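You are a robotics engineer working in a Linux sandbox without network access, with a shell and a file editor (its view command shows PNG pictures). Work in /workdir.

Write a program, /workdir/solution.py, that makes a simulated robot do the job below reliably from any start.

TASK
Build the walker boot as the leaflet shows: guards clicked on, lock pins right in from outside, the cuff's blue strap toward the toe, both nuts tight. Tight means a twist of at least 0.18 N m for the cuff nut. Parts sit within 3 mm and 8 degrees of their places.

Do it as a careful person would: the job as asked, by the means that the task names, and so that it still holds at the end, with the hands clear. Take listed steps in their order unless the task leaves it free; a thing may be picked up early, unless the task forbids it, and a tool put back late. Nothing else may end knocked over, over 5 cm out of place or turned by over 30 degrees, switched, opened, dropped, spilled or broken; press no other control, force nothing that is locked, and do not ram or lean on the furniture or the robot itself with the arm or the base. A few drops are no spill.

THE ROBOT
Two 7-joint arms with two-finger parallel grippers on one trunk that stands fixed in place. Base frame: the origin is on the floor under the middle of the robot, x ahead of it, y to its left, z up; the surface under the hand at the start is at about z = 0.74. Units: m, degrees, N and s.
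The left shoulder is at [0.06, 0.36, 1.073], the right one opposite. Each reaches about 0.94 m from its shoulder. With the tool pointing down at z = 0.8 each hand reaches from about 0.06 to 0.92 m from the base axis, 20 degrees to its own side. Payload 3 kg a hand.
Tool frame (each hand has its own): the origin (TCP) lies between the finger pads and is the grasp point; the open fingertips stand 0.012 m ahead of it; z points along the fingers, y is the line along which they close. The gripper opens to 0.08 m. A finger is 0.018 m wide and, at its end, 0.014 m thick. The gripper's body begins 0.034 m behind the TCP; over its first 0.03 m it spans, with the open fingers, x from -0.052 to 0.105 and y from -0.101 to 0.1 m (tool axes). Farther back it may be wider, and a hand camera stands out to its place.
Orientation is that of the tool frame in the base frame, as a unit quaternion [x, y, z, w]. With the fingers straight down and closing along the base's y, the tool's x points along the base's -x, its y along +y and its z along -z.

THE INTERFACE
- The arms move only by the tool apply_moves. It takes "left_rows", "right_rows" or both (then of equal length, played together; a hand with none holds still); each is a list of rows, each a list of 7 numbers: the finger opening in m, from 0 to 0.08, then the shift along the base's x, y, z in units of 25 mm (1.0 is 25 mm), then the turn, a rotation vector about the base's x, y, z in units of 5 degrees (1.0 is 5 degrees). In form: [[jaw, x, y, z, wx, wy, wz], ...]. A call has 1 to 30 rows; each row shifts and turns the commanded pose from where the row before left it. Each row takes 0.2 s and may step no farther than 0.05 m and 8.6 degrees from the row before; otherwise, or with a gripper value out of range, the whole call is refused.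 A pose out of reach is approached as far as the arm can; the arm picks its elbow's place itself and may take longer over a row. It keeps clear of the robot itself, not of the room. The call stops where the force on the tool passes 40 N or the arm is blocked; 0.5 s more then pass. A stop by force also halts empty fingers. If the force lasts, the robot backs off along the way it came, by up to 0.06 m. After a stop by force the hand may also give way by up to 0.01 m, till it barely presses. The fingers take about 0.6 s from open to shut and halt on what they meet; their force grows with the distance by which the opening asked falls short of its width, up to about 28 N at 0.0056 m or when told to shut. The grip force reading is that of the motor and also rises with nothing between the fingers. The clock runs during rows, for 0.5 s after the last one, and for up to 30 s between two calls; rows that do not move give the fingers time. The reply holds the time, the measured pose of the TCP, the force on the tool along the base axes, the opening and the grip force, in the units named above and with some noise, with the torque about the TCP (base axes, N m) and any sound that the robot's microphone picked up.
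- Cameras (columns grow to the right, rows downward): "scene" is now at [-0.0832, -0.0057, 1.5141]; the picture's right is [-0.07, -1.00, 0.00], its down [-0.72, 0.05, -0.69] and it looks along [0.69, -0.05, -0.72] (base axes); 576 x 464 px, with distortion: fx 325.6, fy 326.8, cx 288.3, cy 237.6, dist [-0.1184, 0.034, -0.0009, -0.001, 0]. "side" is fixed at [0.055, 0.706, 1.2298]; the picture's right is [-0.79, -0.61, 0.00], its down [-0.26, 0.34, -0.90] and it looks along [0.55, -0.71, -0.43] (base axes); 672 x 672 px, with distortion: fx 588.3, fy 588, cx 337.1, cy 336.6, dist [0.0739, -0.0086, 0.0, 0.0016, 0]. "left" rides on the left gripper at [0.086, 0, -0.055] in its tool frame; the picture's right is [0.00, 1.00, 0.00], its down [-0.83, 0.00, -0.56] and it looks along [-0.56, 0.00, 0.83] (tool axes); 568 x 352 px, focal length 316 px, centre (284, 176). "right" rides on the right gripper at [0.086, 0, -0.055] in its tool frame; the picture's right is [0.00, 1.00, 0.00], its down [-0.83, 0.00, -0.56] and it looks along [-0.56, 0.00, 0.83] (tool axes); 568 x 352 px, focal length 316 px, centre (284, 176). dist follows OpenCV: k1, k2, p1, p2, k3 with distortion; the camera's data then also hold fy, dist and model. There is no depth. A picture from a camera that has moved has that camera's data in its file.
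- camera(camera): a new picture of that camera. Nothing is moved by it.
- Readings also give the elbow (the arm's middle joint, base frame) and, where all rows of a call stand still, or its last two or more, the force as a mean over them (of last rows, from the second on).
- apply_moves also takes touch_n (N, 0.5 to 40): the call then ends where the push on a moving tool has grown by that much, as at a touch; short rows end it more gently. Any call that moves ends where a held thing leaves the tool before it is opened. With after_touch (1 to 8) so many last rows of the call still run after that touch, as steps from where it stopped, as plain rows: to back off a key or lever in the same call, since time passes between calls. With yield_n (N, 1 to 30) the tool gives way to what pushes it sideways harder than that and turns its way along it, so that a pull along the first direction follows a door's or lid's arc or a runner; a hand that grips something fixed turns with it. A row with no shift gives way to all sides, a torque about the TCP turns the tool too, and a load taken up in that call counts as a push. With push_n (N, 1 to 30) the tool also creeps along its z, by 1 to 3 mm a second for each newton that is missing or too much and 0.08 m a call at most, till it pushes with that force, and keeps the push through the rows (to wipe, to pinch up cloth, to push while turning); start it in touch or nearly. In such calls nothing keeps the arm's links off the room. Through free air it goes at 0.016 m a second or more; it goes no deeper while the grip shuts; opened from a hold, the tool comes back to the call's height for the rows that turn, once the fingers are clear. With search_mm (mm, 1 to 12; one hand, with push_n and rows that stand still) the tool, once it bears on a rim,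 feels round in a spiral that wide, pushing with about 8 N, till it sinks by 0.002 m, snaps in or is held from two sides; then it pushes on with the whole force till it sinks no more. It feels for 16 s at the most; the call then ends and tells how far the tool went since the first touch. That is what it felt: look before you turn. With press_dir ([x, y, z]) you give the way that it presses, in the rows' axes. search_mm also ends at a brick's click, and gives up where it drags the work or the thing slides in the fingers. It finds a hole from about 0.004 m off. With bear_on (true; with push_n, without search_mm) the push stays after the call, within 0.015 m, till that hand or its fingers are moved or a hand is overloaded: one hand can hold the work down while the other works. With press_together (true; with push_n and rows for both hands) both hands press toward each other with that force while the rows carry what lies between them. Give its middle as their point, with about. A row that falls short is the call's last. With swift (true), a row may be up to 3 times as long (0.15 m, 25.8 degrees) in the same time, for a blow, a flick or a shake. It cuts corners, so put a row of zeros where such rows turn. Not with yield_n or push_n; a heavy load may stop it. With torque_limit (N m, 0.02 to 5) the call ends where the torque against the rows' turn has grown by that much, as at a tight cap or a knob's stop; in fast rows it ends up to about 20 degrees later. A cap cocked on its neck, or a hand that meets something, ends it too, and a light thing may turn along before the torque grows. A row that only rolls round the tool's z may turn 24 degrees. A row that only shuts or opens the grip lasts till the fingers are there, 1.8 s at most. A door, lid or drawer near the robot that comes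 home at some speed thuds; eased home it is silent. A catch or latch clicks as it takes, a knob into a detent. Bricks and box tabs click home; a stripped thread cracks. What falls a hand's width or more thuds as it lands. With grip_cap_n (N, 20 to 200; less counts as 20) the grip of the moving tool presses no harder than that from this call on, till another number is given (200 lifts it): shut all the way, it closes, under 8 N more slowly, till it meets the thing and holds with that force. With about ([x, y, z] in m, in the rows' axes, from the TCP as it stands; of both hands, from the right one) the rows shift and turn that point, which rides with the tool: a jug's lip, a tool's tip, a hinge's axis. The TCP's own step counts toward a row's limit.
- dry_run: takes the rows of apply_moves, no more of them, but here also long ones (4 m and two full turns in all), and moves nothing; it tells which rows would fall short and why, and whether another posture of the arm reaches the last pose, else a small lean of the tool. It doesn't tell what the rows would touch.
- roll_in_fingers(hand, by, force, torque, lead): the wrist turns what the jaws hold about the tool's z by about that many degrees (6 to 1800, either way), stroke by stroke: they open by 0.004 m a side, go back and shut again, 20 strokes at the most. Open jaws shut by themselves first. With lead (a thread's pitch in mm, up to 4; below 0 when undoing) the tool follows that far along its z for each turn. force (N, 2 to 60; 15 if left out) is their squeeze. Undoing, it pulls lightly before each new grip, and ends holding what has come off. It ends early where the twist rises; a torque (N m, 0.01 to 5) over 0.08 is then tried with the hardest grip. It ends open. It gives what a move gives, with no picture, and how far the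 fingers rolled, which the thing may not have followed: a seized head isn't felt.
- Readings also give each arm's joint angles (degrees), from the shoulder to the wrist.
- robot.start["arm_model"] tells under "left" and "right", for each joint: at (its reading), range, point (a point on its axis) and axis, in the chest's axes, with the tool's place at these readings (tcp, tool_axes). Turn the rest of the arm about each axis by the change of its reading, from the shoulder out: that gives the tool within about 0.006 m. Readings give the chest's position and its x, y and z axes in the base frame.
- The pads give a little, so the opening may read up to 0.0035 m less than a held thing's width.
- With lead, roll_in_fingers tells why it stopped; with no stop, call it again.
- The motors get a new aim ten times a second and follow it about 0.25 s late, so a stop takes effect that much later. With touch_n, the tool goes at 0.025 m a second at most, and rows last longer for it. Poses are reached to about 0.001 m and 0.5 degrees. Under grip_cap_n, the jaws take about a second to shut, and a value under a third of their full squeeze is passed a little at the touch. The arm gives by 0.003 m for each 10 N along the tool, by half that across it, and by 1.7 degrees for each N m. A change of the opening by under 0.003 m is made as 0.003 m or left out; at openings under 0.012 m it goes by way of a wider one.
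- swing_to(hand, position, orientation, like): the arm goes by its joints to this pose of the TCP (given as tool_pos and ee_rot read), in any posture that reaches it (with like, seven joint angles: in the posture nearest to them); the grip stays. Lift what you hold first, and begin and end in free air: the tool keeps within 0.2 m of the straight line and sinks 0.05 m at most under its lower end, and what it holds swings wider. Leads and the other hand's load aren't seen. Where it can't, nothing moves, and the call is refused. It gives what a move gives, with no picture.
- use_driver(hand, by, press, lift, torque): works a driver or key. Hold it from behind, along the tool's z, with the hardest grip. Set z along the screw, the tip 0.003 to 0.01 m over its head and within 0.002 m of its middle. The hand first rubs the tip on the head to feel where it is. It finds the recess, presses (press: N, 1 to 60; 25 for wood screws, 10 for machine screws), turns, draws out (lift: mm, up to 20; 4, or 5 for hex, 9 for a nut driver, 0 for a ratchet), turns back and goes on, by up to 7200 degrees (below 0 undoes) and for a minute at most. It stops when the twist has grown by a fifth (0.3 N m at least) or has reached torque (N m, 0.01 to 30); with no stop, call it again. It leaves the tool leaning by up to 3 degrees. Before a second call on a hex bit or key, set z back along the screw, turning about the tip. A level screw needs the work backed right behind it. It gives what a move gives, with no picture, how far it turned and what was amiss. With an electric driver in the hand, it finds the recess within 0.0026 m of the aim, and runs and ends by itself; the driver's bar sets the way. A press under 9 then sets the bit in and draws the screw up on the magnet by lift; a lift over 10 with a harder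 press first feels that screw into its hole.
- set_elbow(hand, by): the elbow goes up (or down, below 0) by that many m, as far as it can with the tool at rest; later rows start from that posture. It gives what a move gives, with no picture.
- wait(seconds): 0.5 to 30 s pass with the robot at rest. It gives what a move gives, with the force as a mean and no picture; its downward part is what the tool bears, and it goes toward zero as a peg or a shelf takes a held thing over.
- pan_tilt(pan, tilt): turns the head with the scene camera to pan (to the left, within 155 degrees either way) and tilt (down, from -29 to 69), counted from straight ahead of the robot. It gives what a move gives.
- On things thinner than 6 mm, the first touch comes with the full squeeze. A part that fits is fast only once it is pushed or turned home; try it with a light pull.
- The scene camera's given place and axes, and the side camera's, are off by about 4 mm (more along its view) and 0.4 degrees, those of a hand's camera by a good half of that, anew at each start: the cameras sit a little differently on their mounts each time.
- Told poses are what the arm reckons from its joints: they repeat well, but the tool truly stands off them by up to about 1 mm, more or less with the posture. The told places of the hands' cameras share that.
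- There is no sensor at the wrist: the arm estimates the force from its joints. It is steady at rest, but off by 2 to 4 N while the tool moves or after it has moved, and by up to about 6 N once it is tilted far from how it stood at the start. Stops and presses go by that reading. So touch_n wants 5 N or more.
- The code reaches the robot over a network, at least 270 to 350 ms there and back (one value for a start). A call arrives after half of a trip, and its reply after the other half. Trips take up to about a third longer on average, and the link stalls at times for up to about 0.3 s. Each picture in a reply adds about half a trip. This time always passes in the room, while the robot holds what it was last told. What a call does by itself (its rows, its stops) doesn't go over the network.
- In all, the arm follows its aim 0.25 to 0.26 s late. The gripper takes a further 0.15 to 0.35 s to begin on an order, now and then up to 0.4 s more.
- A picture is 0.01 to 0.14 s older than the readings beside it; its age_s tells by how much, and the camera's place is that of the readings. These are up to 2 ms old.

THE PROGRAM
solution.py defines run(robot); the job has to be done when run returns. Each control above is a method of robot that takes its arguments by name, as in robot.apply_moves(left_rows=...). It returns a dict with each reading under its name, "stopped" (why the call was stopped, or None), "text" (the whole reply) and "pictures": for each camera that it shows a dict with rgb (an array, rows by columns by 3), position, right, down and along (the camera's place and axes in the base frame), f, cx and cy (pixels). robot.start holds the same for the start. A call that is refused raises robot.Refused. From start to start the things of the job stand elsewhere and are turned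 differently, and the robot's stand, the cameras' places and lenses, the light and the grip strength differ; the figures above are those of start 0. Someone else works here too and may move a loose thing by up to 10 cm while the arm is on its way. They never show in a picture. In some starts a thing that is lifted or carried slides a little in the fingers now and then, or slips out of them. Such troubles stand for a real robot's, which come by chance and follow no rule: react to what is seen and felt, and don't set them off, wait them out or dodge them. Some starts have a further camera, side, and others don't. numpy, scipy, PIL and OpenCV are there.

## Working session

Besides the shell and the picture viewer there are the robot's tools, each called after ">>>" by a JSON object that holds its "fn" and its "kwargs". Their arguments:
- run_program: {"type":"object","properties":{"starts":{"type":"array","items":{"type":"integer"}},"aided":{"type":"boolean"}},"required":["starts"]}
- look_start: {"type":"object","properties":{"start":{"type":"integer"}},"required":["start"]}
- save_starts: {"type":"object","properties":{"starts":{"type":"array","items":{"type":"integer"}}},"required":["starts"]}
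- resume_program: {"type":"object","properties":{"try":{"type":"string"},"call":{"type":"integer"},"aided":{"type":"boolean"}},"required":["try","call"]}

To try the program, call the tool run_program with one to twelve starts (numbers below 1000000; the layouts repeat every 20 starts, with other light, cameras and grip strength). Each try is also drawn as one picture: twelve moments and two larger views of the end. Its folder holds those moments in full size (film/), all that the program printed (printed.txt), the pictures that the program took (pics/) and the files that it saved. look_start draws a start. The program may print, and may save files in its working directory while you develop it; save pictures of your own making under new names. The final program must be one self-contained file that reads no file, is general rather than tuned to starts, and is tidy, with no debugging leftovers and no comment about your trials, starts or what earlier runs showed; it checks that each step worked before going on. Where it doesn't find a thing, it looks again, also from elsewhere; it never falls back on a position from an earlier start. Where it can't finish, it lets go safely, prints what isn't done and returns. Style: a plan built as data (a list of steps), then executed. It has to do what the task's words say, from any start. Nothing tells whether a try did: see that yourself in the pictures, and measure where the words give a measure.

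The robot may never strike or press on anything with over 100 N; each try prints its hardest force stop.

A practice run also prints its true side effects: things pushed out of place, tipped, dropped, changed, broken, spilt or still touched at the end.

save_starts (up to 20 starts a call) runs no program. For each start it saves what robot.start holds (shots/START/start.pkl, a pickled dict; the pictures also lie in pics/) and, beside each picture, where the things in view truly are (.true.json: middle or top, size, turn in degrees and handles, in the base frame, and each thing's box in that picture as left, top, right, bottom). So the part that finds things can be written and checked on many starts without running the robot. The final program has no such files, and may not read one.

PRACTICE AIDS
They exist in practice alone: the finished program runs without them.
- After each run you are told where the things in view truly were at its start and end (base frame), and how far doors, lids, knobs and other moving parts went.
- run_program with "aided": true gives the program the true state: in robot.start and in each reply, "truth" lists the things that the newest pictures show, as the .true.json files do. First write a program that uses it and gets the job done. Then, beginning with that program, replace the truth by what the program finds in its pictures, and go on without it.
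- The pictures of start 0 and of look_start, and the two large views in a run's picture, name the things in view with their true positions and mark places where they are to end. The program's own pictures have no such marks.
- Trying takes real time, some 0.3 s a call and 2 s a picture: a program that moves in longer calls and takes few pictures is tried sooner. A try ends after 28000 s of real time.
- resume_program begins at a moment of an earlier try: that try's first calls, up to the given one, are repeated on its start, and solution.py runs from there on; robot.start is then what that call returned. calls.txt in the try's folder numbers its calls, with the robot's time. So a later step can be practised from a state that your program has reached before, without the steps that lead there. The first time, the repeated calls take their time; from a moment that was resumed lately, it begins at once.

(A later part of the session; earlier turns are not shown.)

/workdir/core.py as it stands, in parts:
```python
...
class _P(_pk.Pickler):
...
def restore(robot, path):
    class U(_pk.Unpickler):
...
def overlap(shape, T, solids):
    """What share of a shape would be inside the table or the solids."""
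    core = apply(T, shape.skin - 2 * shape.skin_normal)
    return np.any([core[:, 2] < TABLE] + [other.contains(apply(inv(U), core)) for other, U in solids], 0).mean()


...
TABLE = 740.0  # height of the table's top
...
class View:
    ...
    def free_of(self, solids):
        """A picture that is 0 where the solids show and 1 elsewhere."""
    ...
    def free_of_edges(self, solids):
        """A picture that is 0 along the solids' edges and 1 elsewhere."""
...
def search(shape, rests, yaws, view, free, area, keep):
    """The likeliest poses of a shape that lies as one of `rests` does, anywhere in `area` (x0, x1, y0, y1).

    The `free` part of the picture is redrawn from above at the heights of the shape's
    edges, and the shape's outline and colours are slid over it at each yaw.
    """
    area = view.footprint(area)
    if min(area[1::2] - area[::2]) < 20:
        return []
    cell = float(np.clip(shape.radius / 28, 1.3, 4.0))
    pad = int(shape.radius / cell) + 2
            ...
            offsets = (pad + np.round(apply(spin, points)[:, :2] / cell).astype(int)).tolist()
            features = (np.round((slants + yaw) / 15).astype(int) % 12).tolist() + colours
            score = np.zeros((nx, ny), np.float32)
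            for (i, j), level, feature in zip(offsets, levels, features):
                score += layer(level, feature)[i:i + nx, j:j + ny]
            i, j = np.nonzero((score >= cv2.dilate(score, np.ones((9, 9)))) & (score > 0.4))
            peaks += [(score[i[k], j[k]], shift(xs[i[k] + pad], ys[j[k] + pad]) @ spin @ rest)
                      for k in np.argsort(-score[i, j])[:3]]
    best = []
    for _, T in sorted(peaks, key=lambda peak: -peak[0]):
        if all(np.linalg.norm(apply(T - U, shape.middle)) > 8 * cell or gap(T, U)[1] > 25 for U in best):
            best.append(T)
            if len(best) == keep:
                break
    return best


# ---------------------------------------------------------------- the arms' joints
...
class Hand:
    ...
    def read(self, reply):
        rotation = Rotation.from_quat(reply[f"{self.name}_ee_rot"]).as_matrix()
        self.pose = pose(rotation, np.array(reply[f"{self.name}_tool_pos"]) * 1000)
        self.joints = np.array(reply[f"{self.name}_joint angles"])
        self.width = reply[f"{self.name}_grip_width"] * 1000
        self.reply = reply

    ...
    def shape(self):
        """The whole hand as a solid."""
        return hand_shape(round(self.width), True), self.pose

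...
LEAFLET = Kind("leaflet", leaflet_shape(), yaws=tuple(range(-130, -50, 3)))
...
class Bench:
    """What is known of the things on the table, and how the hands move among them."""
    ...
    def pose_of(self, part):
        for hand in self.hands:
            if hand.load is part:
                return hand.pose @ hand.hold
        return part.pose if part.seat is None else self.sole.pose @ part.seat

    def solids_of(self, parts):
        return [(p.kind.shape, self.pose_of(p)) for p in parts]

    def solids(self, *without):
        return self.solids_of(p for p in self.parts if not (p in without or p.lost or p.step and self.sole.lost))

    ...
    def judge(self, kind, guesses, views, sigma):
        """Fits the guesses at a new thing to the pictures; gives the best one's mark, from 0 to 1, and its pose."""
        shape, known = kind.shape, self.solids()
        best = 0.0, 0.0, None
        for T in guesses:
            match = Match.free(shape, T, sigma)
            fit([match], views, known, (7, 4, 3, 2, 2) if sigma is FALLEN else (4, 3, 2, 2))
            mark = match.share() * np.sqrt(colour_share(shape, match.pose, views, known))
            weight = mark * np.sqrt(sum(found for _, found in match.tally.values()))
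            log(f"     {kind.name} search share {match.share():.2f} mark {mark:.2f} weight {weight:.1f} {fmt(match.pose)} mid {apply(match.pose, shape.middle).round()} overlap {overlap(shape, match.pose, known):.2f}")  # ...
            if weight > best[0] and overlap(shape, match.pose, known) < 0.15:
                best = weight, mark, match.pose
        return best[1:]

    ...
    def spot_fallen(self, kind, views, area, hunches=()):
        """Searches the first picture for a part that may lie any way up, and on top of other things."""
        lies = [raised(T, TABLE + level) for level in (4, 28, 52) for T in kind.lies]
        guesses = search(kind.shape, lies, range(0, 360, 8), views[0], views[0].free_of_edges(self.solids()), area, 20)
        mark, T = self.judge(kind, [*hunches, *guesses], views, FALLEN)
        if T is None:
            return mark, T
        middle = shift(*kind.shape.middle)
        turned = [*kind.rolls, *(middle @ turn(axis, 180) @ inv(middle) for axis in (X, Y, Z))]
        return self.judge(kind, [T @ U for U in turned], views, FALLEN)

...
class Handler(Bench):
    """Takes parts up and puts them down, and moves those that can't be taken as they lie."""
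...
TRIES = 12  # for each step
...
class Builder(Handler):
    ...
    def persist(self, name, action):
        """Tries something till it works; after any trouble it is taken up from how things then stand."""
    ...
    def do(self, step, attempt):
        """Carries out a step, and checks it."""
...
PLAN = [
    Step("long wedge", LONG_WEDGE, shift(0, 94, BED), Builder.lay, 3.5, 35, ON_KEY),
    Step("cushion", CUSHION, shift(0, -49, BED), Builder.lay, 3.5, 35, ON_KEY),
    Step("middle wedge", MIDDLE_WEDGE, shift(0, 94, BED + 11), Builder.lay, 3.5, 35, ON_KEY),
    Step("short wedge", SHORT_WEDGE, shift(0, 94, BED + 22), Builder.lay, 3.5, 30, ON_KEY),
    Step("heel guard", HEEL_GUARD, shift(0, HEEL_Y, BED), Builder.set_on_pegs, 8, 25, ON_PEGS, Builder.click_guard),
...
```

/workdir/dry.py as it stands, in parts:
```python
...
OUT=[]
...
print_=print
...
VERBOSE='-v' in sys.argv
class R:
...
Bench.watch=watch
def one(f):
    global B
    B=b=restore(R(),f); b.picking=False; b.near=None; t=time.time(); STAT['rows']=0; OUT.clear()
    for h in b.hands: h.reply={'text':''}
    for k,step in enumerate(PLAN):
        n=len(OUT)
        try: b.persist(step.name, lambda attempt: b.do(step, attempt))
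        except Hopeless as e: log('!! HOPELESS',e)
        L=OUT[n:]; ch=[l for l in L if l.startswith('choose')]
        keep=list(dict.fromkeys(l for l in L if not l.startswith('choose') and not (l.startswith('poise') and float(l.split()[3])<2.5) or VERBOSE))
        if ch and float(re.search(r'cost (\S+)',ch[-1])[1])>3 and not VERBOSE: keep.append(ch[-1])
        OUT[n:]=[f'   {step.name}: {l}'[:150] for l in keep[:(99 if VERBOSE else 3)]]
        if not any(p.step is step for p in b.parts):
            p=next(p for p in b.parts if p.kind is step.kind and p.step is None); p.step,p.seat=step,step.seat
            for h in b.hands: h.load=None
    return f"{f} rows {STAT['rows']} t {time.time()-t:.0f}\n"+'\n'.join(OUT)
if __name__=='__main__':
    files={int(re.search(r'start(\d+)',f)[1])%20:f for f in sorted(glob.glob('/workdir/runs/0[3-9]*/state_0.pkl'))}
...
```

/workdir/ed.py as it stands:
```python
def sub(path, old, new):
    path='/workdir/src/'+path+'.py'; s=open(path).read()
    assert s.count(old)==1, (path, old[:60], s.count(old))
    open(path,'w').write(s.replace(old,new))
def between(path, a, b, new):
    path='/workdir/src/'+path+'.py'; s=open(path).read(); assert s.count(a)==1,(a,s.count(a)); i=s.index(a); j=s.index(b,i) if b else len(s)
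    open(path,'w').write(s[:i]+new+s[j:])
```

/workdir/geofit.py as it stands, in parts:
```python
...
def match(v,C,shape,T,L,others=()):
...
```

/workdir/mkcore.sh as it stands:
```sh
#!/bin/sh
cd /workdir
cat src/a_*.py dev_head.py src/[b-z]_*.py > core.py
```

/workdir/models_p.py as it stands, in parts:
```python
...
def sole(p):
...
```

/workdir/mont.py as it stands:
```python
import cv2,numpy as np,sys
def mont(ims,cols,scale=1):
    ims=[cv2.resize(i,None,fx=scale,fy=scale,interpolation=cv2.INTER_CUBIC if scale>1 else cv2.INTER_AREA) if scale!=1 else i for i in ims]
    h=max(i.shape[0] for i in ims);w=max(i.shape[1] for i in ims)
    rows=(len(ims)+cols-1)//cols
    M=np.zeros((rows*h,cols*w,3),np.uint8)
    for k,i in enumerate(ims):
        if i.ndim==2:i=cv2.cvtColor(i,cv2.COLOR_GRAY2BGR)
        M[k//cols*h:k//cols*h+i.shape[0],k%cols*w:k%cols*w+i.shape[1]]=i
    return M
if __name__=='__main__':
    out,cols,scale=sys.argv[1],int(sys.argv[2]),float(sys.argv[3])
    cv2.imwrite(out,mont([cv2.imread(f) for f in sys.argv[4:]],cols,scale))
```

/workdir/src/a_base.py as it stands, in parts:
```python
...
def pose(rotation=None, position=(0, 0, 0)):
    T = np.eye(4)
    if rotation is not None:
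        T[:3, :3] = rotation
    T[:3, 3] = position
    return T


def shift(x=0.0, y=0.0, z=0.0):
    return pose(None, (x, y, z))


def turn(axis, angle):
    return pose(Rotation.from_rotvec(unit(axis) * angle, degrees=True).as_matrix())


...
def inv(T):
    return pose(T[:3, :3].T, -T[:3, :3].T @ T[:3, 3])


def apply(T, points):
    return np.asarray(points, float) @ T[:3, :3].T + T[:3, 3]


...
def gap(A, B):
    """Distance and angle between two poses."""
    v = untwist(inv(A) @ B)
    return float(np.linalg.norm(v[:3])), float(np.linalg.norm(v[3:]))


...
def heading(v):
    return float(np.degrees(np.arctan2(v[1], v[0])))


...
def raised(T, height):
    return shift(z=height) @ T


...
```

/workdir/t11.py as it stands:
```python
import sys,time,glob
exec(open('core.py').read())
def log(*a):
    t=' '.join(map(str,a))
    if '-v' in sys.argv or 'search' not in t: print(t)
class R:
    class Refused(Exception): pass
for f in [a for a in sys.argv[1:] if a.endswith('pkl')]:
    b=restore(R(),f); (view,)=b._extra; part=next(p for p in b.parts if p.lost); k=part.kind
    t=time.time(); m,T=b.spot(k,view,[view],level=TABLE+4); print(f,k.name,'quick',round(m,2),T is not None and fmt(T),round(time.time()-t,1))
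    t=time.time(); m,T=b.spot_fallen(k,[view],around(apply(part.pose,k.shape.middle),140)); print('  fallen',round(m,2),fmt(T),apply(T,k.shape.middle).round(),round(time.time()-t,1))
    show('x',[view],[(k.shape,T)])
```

```bash
cd /workdir && python3 mont.py v/a.png 2 0.7 dbg/000.jpg dbg/001.jpg dbg/002.jpg dbg/003.jpg; export OMP_NUM_THREADS=1 OPENBLAS_NUM_THREADS=1; python3 t11.py -v runs/035_start42/rec/026_find.pkl runs/035_start44/rec/030_find.pkl | cut -c1-150; grep -i "heel\|middle" runs/035_start42/*.txt runs/035_start44/*.txt | grep -v "o.txt" | head
```

```text
     heel guard search share 0.17 mark 0.17 weight 1.0 (396.3,-95.5,745.0) yaw 3.8 tilt 1.6 mid [394. -60. 764.] overlap 0.00
     heel guard search share 0.05 mark 0.05 weight 0.2 (325.3,-205.2,744.8) yaw 76.9 tilt 1.4 mid [ 291. -198.  765.] overlap 0.00
     heel guard search share 0.21 mark 0.21 weight 1.2 (291.4,-284.0,744.6) yaw -60.9 tilt 1.7 mid [ 323. -267.  764.] overlap 0.00
runs/035_start42/rec/026_find.pkl heel guard quick 0.21 (291.4,-284.0,744.6) yaw -60.9 tilt 1.7 0.3
     heel guard search share 0.17 mark 0.06 weight 0.3 (409.9,-376.7,847.3) yaw -78.7 tilt 85.9 mid [ 438. -348.  849.] overlap 0.00
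     heel guard search share 0.25 mark 0.12 weight 0.8 (408.9,-338.5,845.9) yaw 42.6 tilt 93.6 mid [ 449. -344.  851.] overlap 0.00
     heel guard search share 0.26 mark 0.18 weight 1.1 (431.2,-328.0,816.3) yaw 31.0 tilt 92.1 mid [ 470. -333.  825.] overlap 0.00
     heel guard search share 0.18 mark 0.11 weight 0.6 (447.8,-368.0,815.8) yaw -168.3 tilt 92.8 mid [ 471. -336.  824.] overlap 0.00
     heel guard search share 0.22 mark 0.12 weight 0.8 (456.7,-353.2,791.0) yaw -139.8 tilt 86.7 mid [ 479. -321.  800.] overlap 0.00
     heel guard search share 0.28 mark 0.18 weight 1.2 (455.5,-344.8,790.8) yaw -8.9 tilt 84.2 mid [ 493. -356.  802.] overlap 0.00
     heel guard search share 0.14 mark 0.08 weight 0.5 (449.1,-326.1,786.5) yaw -22.8 tilt 78.7 mid [ 487. -334.  799.] overlap 0.00
     heel guard search share 0.27 mark 0.16 weight 1.1 (463.9,-383.6,794.4) yaw 170.4 tilt 95.8 mid [ 493. -356.  801.] overlap 0.00
     heel guard search share 0.34 mark 0.33 weight 2.7 (666.1,-212.3,779.7) yaw 73.0 tilt 11.7 mid [ 637. -202.  806.] overlap 0.00
     heel guard search share 0.28 mark 0.17 weight 1.2 (448.8,-385.5,819.2) yaw 166.8 tilt 97.7 mid [ 477. -357.  826.] overlap 0.00
     heel guard search share 0.58 mark 0.56 weight 5.4 (621.5,-185.2,799.6) yaw 39.6 tilt 106.8 mid [ 655. -200.  816.] overlap 0.00
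     heel guard search share 0.55 mark 0.53 weight 5.2 (632.6,-225.2,790.4) yaw -146.7 tilt 76.3 mid [ 653. -204.  818.] overlap 0.00
     heel guard search share 0.21 mark 0.21 weight 1.2 (639.6,-252.7,787.5) yaw 134.1 tilt 40.9 mid [ 609. -257.  814.] overlap 0.00
     heel guard search share 0.14 mark 0.14 weight 0.8 (408.2,-184.6,814.5) yaw 19.2 tilt 43.5 mid [ 382. -170.  841.] overlap 0.00
     heel guard search share 0.13 mark 0.13 weight 0.7 (543.0,-240.6,823.8) yaw -99.9 tilt 45.4 mid [ 572. -225.  847.] overlap 0.00
     heel guard search share 0.23 mark 0.23 weight 1.6 (661.8,-248.9,765.4) yaw 135.4 tilt 47.0 mid [ 632. -249.  792.] overlap 0.00
     heel guard search share 0.26 mark 0.26 weight 1.6 (643.3,-251.3,759.8) yaw -142.9 tilt 52.3 mid [ 673. -250.  787.] overlap 0.00
     heel guard search share 0.51 mark 0.48 weight 4.2 (572.6,-260.1,833.5) yaw -155.2 tilt 80.1 mid [ 592. -239.  862.] overlap 0.00
     heel guard search share 0.44 mark 0.40 weight 3.4 (563.3,-224.5,838.2) yaw 20.7 tilt 96.6 mid [ 593. -240.  860.] overlap 0.00
     heel guard search share 0.46 mark 0.39 weight 3.7 (529.2,-316.4,759.0) yaw -62.5 tilt 99.3 mid [ 514. -343.  785.] overlap 0.00
     heel guard search share 0.55 mark 0.53 weight 5.2 (620.8,-187.9,799.7) yaw 33.8 tilt 104.0 mid [ 654. -203.  817.] overlap 0.00
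     heel guard search share 0.55 mark 0.53 weight 5.2 (621.2,-187.8,799.4) yaw 33.5 tilt 103.8 mid [ 654. -203.  817.] overlap 0.00
     heel guard search share 0.55 mark 0.53 weight 5.0 (619.6,-185.0,799.2) yaw 38.4 tilt 107.5 mid [ 652. -200.  816.] overlap 0.00
     heel guard search share 0.52 mark 0.50 weight 4.9 (626.8,-185.8,798.0) yaw 35.0 tilt 103.5 mid [ 661. -200.  814.] overlap 0.00
     heel guard search share 0.50 mark 0.48 weight 4.4 (620.9,-188.0,800.0) yaw 36.1 tilt 104.3 mid [ 654. -202.  818.] overlap 0.00
     heel guard search share 0.49 mark 0.46 weight 3.1 (686.6,-223.2,833.4) yaw 26.4 tilt 77.6 mid [ 656. -205.  815.] overlap 0.00
     heel guard search share 0.55 mark 0.53 weight 5.2 (633.0,-224.6,790.1) yaw -146.2 tilt 76.0 mid [ 654. -203.  817.] overlap 0.00
     heel guard search share 0.51 mark 0.48 weight 3.2 (677.9,-186.5,841.9) yaw -155.1 tilt 102.0 mid [ 656. -206.  815.] overlap 0.00
  fallen 0.53 (621.2,-187.8,799.4) yaw 33.5 tilt 103.8 [ 654. -203.  817.] 10.8
   [dbg 0 x]
runs/035_start44/rec/030_find.pkl middle wedge quick 0.0 False 0.2
     middle wedge search share 0.21 mark 0.19 weight 1.2 (636.3,-105.4,777.1) yaw -60.2 tilt 102.7 mid [642. -98. 781.] overlap 0.37
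     middle wedge search share 0.20 mark 0.17 weight 1.1 (631.1,-95.9,793.3) yaw -72.7 tilt 96.1 mid [640. -98. 798.] overlap 0.14
     middle wedge search share 0.18 mark 0.16 weight 1.0 (641.1,-91.0,773.5) yaw -165.8 tilt 87.7 mid [648. -96. 779.] overlap 0.42
     middle wedge search share 0.22 mark 0.19 weight 1.4 (620.9,-105.0,827.7) yaw -57.0 tilt 104.2 mid [626. -97. 831.] overlap 0.00
     middle wedge search share 0.24 mark 0.20 weight 1.5 (625.2,-107.8,816.8) yaw -98.1 tilt 114.5 mid [ 634. -111.  820.] overlap 0.00
     middle wedge search share 0.21 mark 0.19 weight 1.1 (644.8,-102.7,771.1) yaw -96.5 tilt 110.1 mid [ 654. -106.  774.] overlap 0.47
     middle wedge search share 0.20 mark 0.18 weight 1.2 (626.1,-101.7,804.5) yaw -56.9 tilt 108.1 mid [632. -95. 808.] overlap 0.04
     middle wedge search share 0.50 mark 0.29 weight 2.8 (633.6,-104.3,773.7) yaw 110.6 tilt 118.6 mid [ 625. -107.  777.] overlap 0.45
     middle wedge search share 0.19 mark 0.16 weight 0.9 (640.8,-121.2,784.5) yaw -54.4 tilt 112.2 mid [ 647. -114.  787.] overlap 0.30
     middle wedge search share 0.17 mark 0.13 weight 0.8 (623.1,-108.7,830.1) yaw -89.2 tilt 107.2 mid [ 632. -111.  833.] overlap 0.00
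     middle wedge search share 0.26 mark 0.15 weight 1.1 (600.8,-117.0,823.6) yaw -166.3 tilt 83.7 mid [ 608. -121.  829.] overlap 0.00
     middle wedge search share 0.31 mark 0.29 weight 1.9 (630.9,-106.8,793.0) yaw -83.7 tilt 111.0 mid [ 629. -112.  785.] overlap 0.32
     middle wedge search share 0.17 mark 0.09 weight 0.6 (605.1,-115.9,799.5) yaw -156.8 tilt 97.1 mid [ 612. -121.  803.] overlap 0.00
     middle wedge search share 0.39 mark 0.22 weight 2.2 (627.1,-96.4,790.4) yaw 113.0 tilt 119.1 mid [ 619. -100.  794.] overlap 0.20
     middle wedge search share 0.27 mark 0.22 weight 1.7 (633.6,-125.3,774.7) yaw 115.6 tilt 88.8 mid [ 626. -123.  780.] overlap 0.36
     middle wedge search share 0.41 mark 0.33 weight 2.9 (627.4,-121.2,796.2) yaw 99.4 tilt 97.9 mid [ 619. -119.  801.] overlap 0.08
     middle wedge search share 0.15 mark 0.11 weight 0.6 (638.9,-128.3,773.6) yaw -66.3 tilt 87.3 mid [ 642. -121.  779.] overlap 0.43
     middle wedge search share 0.38 mark 0.13 weight 1.1 (592.1,-88.3,790.5) yaw -163.7 tilt 88.1 mid [600. -92. 795.] overlap 0.10
     middle wedge search share 0.37 mark 0.13 weight 1.1 (586.5,-89.3,815.6) yaw -163.7 tilt 88.2 mid [594. -93. 820.] overlap 0.00
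     middle wedge search share 0.22 mark 0.18 weight 1.3 (617.2,-88.1,831.0) yaw -101.6 tilt 109.8 mid [626. -92. 834.] overlap 0.00
     middle wedge search share 0.34 mark 0.23 weight 2.0 (634.3,-116.2,793.8) yaw 100.6 tilt 110.1 mid [ 625. -116.  797.] overlap 0.12
     middle wedge search share 0.37 mark 0.31 weight 2.6 (613.2,-112.8,809.6) yaw 98.2 tilt 77.3 mid [ 622. -115.  806.] overlap 0.08
     middle wedge search share 0.24 mark 0.20 weight 1.4 (622.0,-123.6,792.5) yaw -80.1 tilt 76.7 mid [ 625. -117.  799.] overlap 0.10
     middle wedge search share 0.34 mark 0.30 weight 2.2 (622.7,-108.8,810.8) yaw -77.5 tilt 102.4 mid [ 619. -114.  803.] overlap 0.11
  fallen 0.31 (613.2,-112.8,809.6) yaw 98.2 tilt 77.3 [ 622. -115.  806.] 11.8
   [dbg 1 x]
runs/035_start42/printed.txt:heel guard: the heel guard slipped out of the fingers
runs/035_start42/printed.txt:END at 4 Hopeless('the heel guard is nowhere to be seen')
runs/035_start44/printed.txt:middle wedge: the middle wedge does not sit right
runs/035_start44/printed.txt:middle wedge: the middle wedge was not gripped
runs/035_start44/printed.txt:END at 2 Hopeless('the middle wedge is nowhere to be seen')
```

View /workdir/v/a.png

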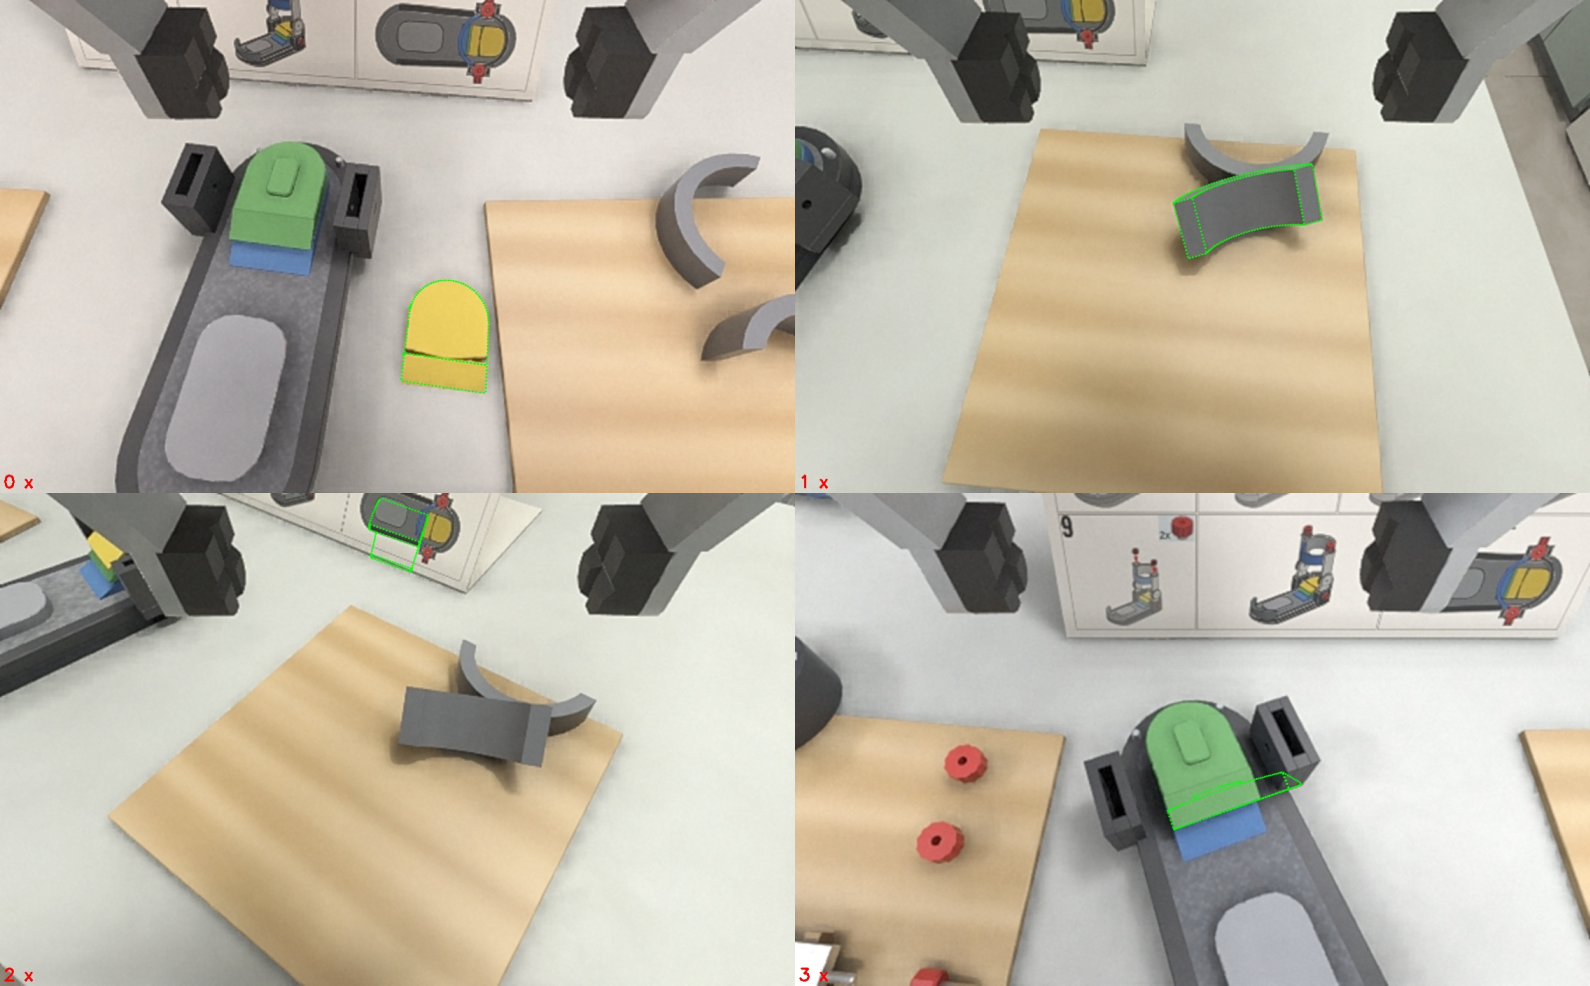

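```bash
cd /workdir && python3 - <<'EOF'
import sys; sys.path.insert(0,'/workdir')
from ed import *
between('d_vision','''    best = []
    for _, T in sorted(peaks''',None,'''    best = []
    for _, T in sorted(peaks, key=lambda peak: -peak[0])[:4000]:
        alike = [U for U in best if U[2, :3] @ T[2, :3] > 0.75]
        if len(alike) < keep and all(np.linalg.norm(apply(T - U, shape.middle)) > 8 * cell or gap(T, U)[1] > 25 for U in alike):
            best.append(T)
    return best


''')
sub('d_vision','''    """The likeliest poses of a shape that lies as one of `rests` does, anywhere in `area` (x0, x1, y0, y1).
''','''    """Likely poses of a shape that lies as one of `rests` does in `area`: up to `keep` for each side that is up.
''')
sub('h_bench','''        guesses = search(kind.shape, lies, range(0, 360, 8), views[0], views[0].free_of_edges(self.solids()), area, 20)
''','''        free = views[0].free_of_edges(self.solids()) * views[0].free_of(self.solids_of(p for p in self.parts if p.kind is LEAFLET))
        guesses = search(kind.shape, lies, range(0, 360, 8), views[0], free, area, 3)
''')
EOF
sh mkcore.sh; export OMP_NUM_THREADS=1 OPENBLAS_NUM_THREADS=1; python3 t11.py runs/035_start41/rec/023_find.pkl runs/035_start42/rec/02[5678]_find.pkl runs/035_start44/rec/03[0123]_find.pkl | grep -v dbg;  python3 mont.py v/a.png 3 0.45 dbg/00[0-8].jpg
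```

```text
runs/035_start41/rec/023_find.pkl short wedge quick 0.89 (586.3,-216.1,738.6) yaw -96.4 tilt 1.7 0.4
  fallen 0.76 (585.9,-216.6,749.6) yaw 82.8 tilt 174.7 [ 581. -215.  744.] 13.8
runs/035_start42/rec/025_find.pkl heel guard quick 0.16 (525.4,-34.7,743.9) yaw -178.8 tilt 2.3 0.2
  fallen 0.83 (494.3,-344.7,787.7) yaw -74.0 tilt 49.7 [ 531. -335.  774.] 12.3
runs/035_start42/rec/026_find.pkl heel guard quick 0.21 (291.4,-284.0,744.6) yaw -60.9 tilt 1.7 0.3
  fallen 0.87 (522.4,-332.6,814.2) yaw 103.4 tilt 129.5 [ 530. -336.  775.] 12.1
runs/035_start42/rec/027_find.pkl heel guard quick 0.12 (536.7,-502.5,747.2) yaw -179.9 tilt 6.2 0.3
  fallen 0.72 (523.4,-334.7,815.8) yaw 116.3 tilt 128.6 [ 526. -325.  777.] 12.3
runs/035_start42/rec/028_find.pkl heel guard quick 0.16 (543.3,-30.3,743.4) yaw -177.3 tilt 0.4 0.2
  fallen 0.91 (494.7,-344.4,787.6) yaw -74.5 tilt 49.9 [ 531. -335.  774.] 9.1
runs/035_start44/rec/030_find.pkl middle wedge quick 0.0 False 0.2
  fallen 0.89 (661.2,-94.2,781.9) yaw -70.4 tilt 6.7 [655. -96. 789.] 13.3
runs/035_start44/rec/031_find.pkl middle wedge quick 0.0 False 0.3
  fallen 0.83 (661.0,-94.6,782.6) yaw -70.1 tilt 6.1 [655. -97. 790.] 14.0
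runs/035_start44/rec/032_find.pkl middle wedge quick 0.0 False 0.3
  fallen 0.81 (661.8,-94.0,781.6) yaw -70.5 tilt 6.2 [655. -96. 789.] 13.6
runs/035_start44/rec/033_find.pkl middle wedge quick 0.0 False 0.2
  fallen 0.85 (662.1,-94.4,781.0) yaw -69.8 tilt 4.4 [656. -97. 788.] 12.5
```

View /workdir/v/a.png

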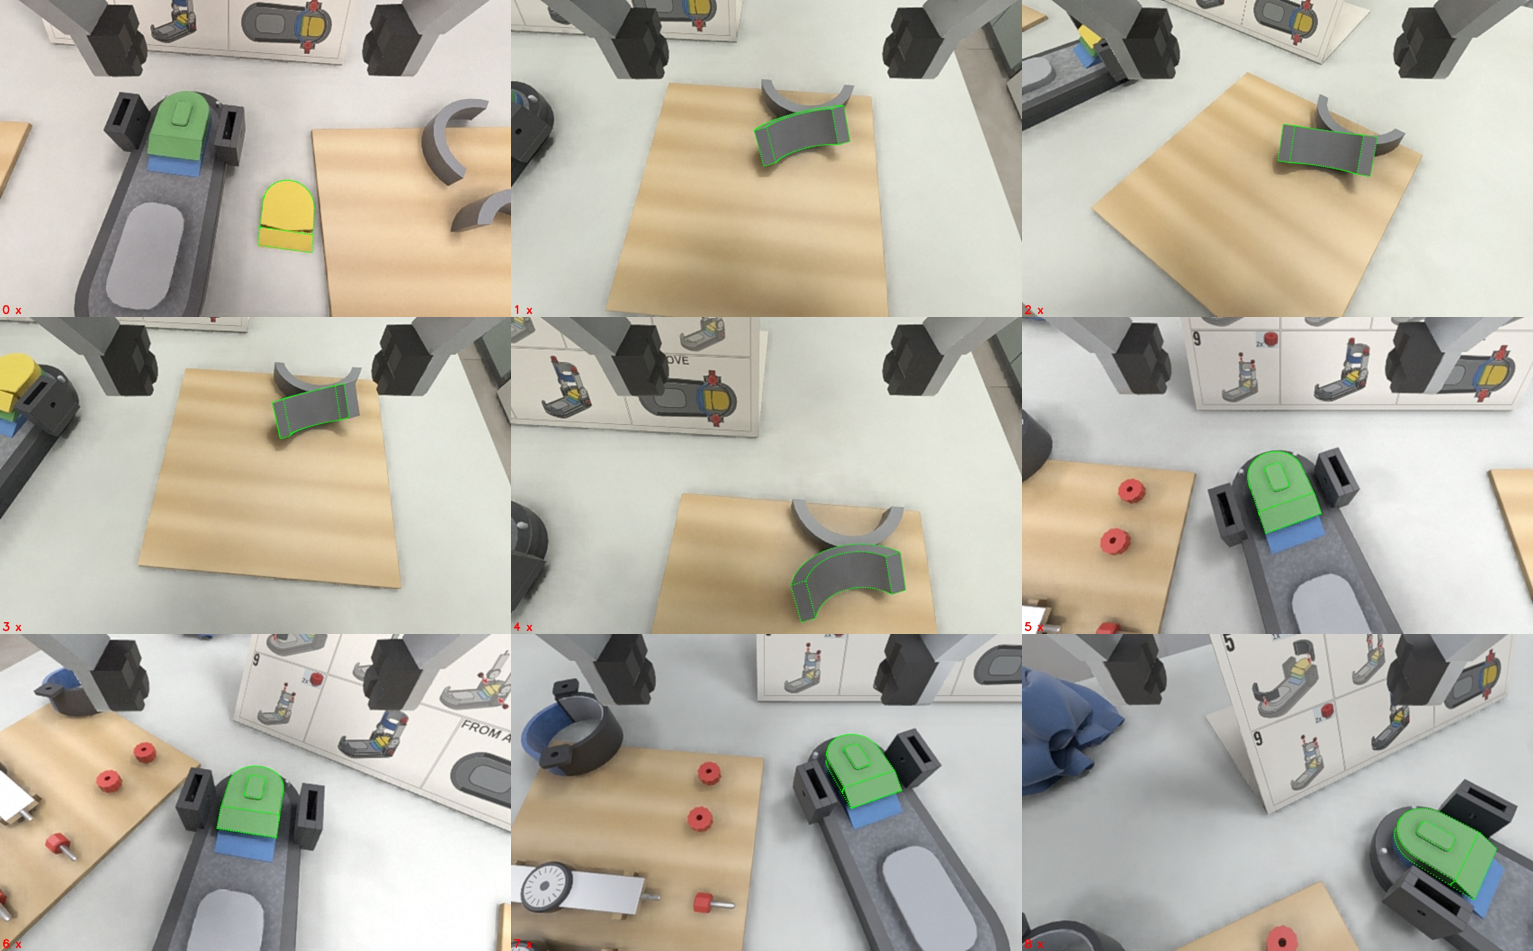

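```bash
cd /workdir && export OMP_NUM_THREADS=1 OPENBLAS_NUM_THREADS=1; python3 t11.py -v runs/035_start41/rec/023_find.pkl | sort -k9 -n -r -t' ' | awk '$5>0.5' | cut -c1-140 | head -24; python3 mont.py v/a.png 1 0.8 runs/035_start41/dbg/024.jpg
```

```text
  fallen 0.76 (585.9,-216.6,749.6) yaw 82.8 tilt 174.7 [ 581. -215.  744.] 15.4
runs/035_start41/rec/023_find.pkl short wedge quick 0.89 (586.3,-216.1,738.6) yaw -96.4 tilt 1.7 0.4
     short wedge search share 0.92 mark 0.91 weight 12.3 (586.4,-216.1,738.0) yaw -96.3 tilt 2.1 mid [ 582. -216.  743.] overlap 0.25
     short wedge search share 0.91 mark 0.90 weight 12.1 (586.4,-216.1,738.1) yaw -96.4 tilt 2.0 mid [ 582. -216.  743.] overlap 0.24
     short wedge search share 0.91 mark 0.90 weight 12.1 (586.3,-215.9,738.5) yaw -96.1 tilt 3.2 mid [ 581. -216.  744.] overlap 0.19
     short wedge search share 0.90 mark 0.89 weight 11.9 (586.3,-216.1,738.6) yaw -96.4 tilt 1.7 mid [ 581. -216.  744.] overlap 0.09
     short wedge search share 0.89 mark 0.88 weight 11.5 (586.3,-216.5,737.8) yaw -96.7 tilt 2.5 mid [ 582. -216.  743.] overlap 0.28
     short wedge search share 0.82 mark 0.80 weight 10.6 (585.2,-216.4,751.1) yaw 83.9 tilt 173.2 mid [ 581. -215.  746.] overlap 0.04
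     short wedge search share 0.79 mark 0.78 weight 8.9 (587.1,-216.5,745.9) yaw 83.4 tilt 178.1 mid [ 582. -216.  741.] overlap 0.40
     short wedge search share 0.77 mark 0.76 weight 8.7 (585.9,-216.6,749.6) yaw 82.8 tilt 174.7 mid [ 581. -215.  744.] overlap 0.09
     short wedge search share 0.77 mark 0.76 weight 8.6 (585.9,-216.6,749.4) yaw 82.7 tilt 175.1 mid [ 581. -216.  744.] overlap 0.10
     short wedge search share 0.76 mark 0.67 weight 8.2 (578.1,-215.8,782.4) yaw 83.5 tilt 164.1 mid [ 572. -215.  779.] overlap 0.00
     short wedge search share 0.71 mark 0.70 weight 8.2 (587.2,-216.3,743.6) yaw 80.8 tilt 165.3 mid [ 583. -217.  738.] overlap 0.65
     short wedge search share 0.67 mark 0.61 weight 6.9 (579.7,-216.1,761.2) yaw -96.6 tilt 17.2 mid [ 577. -216.  768.] overlap 0.00
     short wedge search share 0.64 mark 0.63 weight 7.0 (586.1,-214.5,752.2) yaw 86.1 tilt 162.4 mid [ 581. -216.  748.] overlap 0.10
     short wedge search share 0.61 mark 0.60 weight 6.6 (586.1,-214.6,751.9) yaw 86.6 tilt 164.8 mid [ 581. -215.  747.] overlap 0.09
     short wedge search share 0.61 mark 0.56 weight 6.7 (583.2,-218.2,760.9) yaw -100.1 tilt 27.4 mid [ 579. -215.  765.] overlap 0.00
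     short wedge search share 0.61 mark 0.51 weight 5.8 (581.1,-211.4,786.9) yaw 79.0 tilt 144.7 mid [ 576. -214.  782.] overlap 0.00
     short wedge search share 0.52 mark 0.47 weight 4.7 (565.0,-214.7,761.4) yaw -94.6 tilt 48.5 mid [ 566. -215.  768.] overlap 0.00
     short wedge search share 0.52 mark 0.47 weight 4.7 (562.0,-214.6,768.0) yaw -94.5 tilt 52.2 mid [ 563. -214.  775.] overlap 0.00
```

View /workdir/v/a.png

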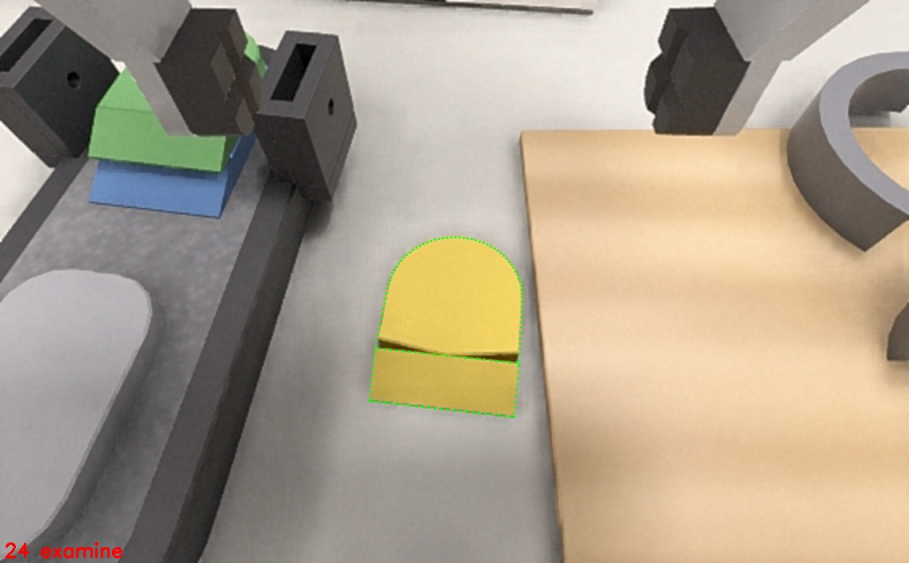

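```bash
cd /workdir && python3 - <<'EOF'
import sys; sys.path.insert(0,'/workdir')
from ed import *
sub('b_shape','core[:, 2] < TABLE]','core[:, 2] < TABLE - 3]')
sub('h_bench','overlap(shape, match.pose, known) < 0.15:','overlap(shape, match.pose, known) < 0.3:')
EOF
cat > dry2.py <<'EOF'
"""dry2.py N seed [kinds]: random fallen poses, perfect robot"""
src=open('/workdir/dry.py').read()
exec(src[:src.index('def one(f)')])
def log(*a):
    t=' '.join(map(str,a))
    if VERBOSE or re.search('!!|relay|WARN|handover|dragged',t): OUT.append(t.strip())
def find(s,part): part.lost=False
Bench.find=find
class H:
    def __init__(s,T): s.pose=T
Bench.fit_held=lambda s,h,v,b:H(s.pose_of(h.load))
_grasp=Handler.grasp
def grasp(s,h,part,grip):
    s.picking=True; h.want=grip.width; s.near=part; r=_grasp(s,h,part,grip); s.picking=False; return r
Handler.grasp=grasp
_drag=Handler.drag
def drag(s,part,path): s.near=part; return _drag(s,part,path)
Handler.drag=drag
LIES={'up':pose(),'flip':turn(Y,180),'x90':turn(X,90),'x-90':turn(X,-90),'x-50':turn(X,-50),'y90':turn(Y,90),'x55':turn(X,55)}
def fallen(b,step,rng,lie):
    k=step.kind; part=next(p for p in b.parts if p.kind is k and p.step is None)
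    cloud=b.cloud(part); tree=cKDTree(cloud[:,:2]); solids=b.solids(part)+b.solids_of(b.boards)
    while True:
        a,c=part.pose[:3,3],(b.sole.pose@step.seat)[:3,3]
        p=a+(c-a)*rng.uniform(0,1)+rng.normal(0,25,3)
        T=turn(Z,rng.uniform(0,360) if rng.random()<.5 else heading(b.sole.pose[:3,0])+rng.normal(0,15))@LIES[lie]@(k.rest if lie=='up' else pose())
        T=shift(*(p-apply(T,k.shape.middle))[:2])@T; T=raised(T,-apply(T,k.shape.points)[:,2].min())
        pts=apply(T,k.shape.cloud); near=tree.query_ball_point(pts[:,:2],5)
        tops=np.array([cloud[i,2].max() if i else TABLE for i in near])
        h=(tops-pts[:,2]).max(); T=raised(T,h)
        under=tops[np.argmin(np.linalg.norm(pts[:,:2]-p[:2],axis=1))]
        if h<TABLE+32 and abs(h-under)<3.5: part.pose=T; return part,h
def one(job):
    global B
    seed,ks=job; rng=np.random.default_rng(seed); k=int(rng.choice(ks)); step=PLAN[k]
    f=rng.choice(sorted(glob.glob(f'/workdir/runs/035*/state_{k}.pkl')))
    B=b=restore(R(),f); b.picking=False; b.near=None; t=time.time(); STAT['rows']=0; OUT.clear()
    for h in b.hands: h.reply={'text':''}
    lie=str(rng.choice(['up','up','flip'] if step.kind.flat else ['up','flip','x90','x-90','x-50'] if 'guard' in step.name or k==10 else ['up','y90'] if k in (6,7,8,9) else ['up','flip','x55']))
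    if k in (6,7): lie='up'
    part,h=fallen(b,step,rng,lie); where=apply(inv(b.sole.pose)@part.pose,part.kind.shape.middle).round()
    global TRIES; TRIES=2
    try: b.persist(step.name,lambda a:b.do(step,a)); res='ok'
    except Hopeless as e: res='HOPELESS'
    L=list(dict.fromkeys(l[:110] for l in OUT))
    return f"{seed} {f[24:26]} {step.name} {lie} h{h-TABLE:.0f} {where[:2]} {res} t{time.time()-t:.0f} "+' | '.join(L[:(99 if VERBOSE else 4)]).replace('|','\n   ' if VERBOSE else '|')
if __name__=='__main__':
    a=[x for x in sys.argv[1:] if x!='-v']; n,seed=int(a[0]),int(a[1]); ks=[int(x) for x in a[2:]] or range(6)
    from multiprocessing import Pool
    with Pool(2) as P:
        for r in P.imap(one,[(seed+i,list(ks)) for i in range(n)]): print_(r,flush=True)
EOF
sh mkcore.sh; export OMP_NUM_THREADS=1 OPENBLAS_NUM_THREADS=1; timeout 550 python3 dry2.py 24 0 2>&1 | cut -c1-330
```

```text
0 9/ toe guard x90 h8 [266. 252.] ok t66 handover 7.8 right angle 105 (513.6,158.4,902.4) yaw -154.5 tilt 56.0 [ 36.  27.   9. 111.  80.  45.  82.] [ - | WARN gaps left [ 9.  9. 43. 99.] [485. 216. 901.] go grasp | WARN gaps left [ 9.  9. 23. 99.] [480. 200. 890.] grasp grasp | WARN gaps right [ 9.  9. 23. 99.] [469. 169. 930.] 
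1 0/ middle wedge flip h8 [ 320. -197.] ok t44 handover 5.3 right angle 180 (474.4,-13.5,892.1) yaw 0.0 tilt 90.0 [ 14.  24.   7. 139. 109.  82. -55.] [  7.  | WARN gaps left [ 9.  9. 50. 77.] [480.  20. 890.] go grasp | WARN gaps left [ 9.  9. 32. 84.] [480.   0. 890.] grasp grasp | WARN gaps right [ 9.  9. 32. 80.] [454. -13. 
2 6/ toe guard up h8 [191.  12.] ok t3 
3 5/ heel guard up h0 [105. 135.] ok t39 
4 3/ heel guard x-50 h8 [139.  33.] ok t6 relay to (512.0,69.4,740.0) yaw -87.6 tilt 0.0
5 2/ heel guard up h8 [210. 109.] ok t3 
6 0/ middle wedge up h8 [ 388. -185.] ok t2 
7 9/ toe guard x-90 h28 [ 49. -32.] ok t70 handover 9.4 right angle 96 (463.3,16.1,839.6) yaw -32.3 tilt 67.4 [ 16.  30.   7. 116.  63.  70.  10.] [ 13.  | WARN gaps left [ 9.  9. 37. 99.] [513.  52. 923.] travel turn_over | WARN gaps left [ 9.  9. 37. 99.] [513.  52. 923.] turn_over <genexpr> | WARN gaps left [ 9.  9.  6. 99.] 
8 7/ heel guard flip h8 [278.  20.] HOPELESS t125 handover 4.2 right angle 180 (523.0,159.0,874.2) yaw 180.0 tilt 90.0 [ 30.  37.  10. 111. 121.  66. -86.] [-18 | WARN gaps left [ 9.  9. 51. 62.] [480. 200. 890.] grasp grasp | WARN gaps right [ 9.  9. 51. 94.] [507. 179. 917.] let_go turn_over | !! TROUBLE a pose is out of the l
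9 3/ middle wedge flip h8 [322. -12.] ok t45 handover 5.3 right angle 180 (476.2,-13.5,894.6) yaw 0.0 tilt 90.0 [ 14.  23.   7. 138. 108.  81. -23.] [  7.  | WARN gaps left [ 9.  9. 50. 83.] [480.  20. 890.] go grasp | WARN gaps left [ 9.  9. 32. 91.] [480.   0. 890.] grasp grasp | WARN gaps right [ 9.  9. 32. 77.] [462. -13. 91
10 3/ heel guard flip h8 [202.  37.] ok t133 handover 4.3 right angle 180 (525.2,-41.0,897.8) yaw 0.0 tilt 90.0 [ 12.  23.   7. 135. 106.  81.  61.] [  7.  | WARN gaps left [ 9.  9. 57. 83.] [480.  20. 890.] go grasp | WARN gaps left [ 9.  9. 39. 91.] [480.   0. 890.] grasp grasp | WARN gaps right [ 9.  9. 39. 91.] [490. -21. 92
multiprocessing.pool.RemoteTraceback: 
"""
Traceback (most recent call last):
  File "/workdir/dry2.py", line 43, in one
    try: b.persist(step.name,lambda a:b.do(step,a)); res='ok'
         ~~~~~~~~~^^^^^^^^^^^^^^^^^^^^^^^^^^^^^^^^^
  File "<string>", line 1880, in persist
  File "/workdir/dry2.py", line 43, in <lambda>
    try: b.persist(step.name,lambda a:b.do(step,a)); res='ok'
                                      ~~~~^^^^^^^^
  File "<string>", line 1911, in do
  File "<string>", line 1928, in place
  File "<string>", line 1652, in fetch
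  File "<string>", line 1652, in <genexpr>
  File "<string>", line 1845, in turn_over
  File "<string>", line 1688, in put_down
  File "<string>", line 873, in solve_pairs
  File "<string>", line 852, in solve
  File "<string>", line 858, in solve
IndexError: too many indices for array: array is 1-dimensional, but 3 were indexed
"""

The above exception was the direct cause of the following exception:

Traceback (most recent call last):
  File "/workdir/dry2.py", line 51, in <module>
    for r in P.imap(one,[(seed+i,list(ks)) for i in range(n)]): print_(r,flush=True)
             ~~~~~~^^^^^^^^^^^^^^^^^^^^^^^^^^^^^^^^^^^^^^^^^^^
IndexError: too many indices for array: array is 1-dimensional, but 3 were indexed
```

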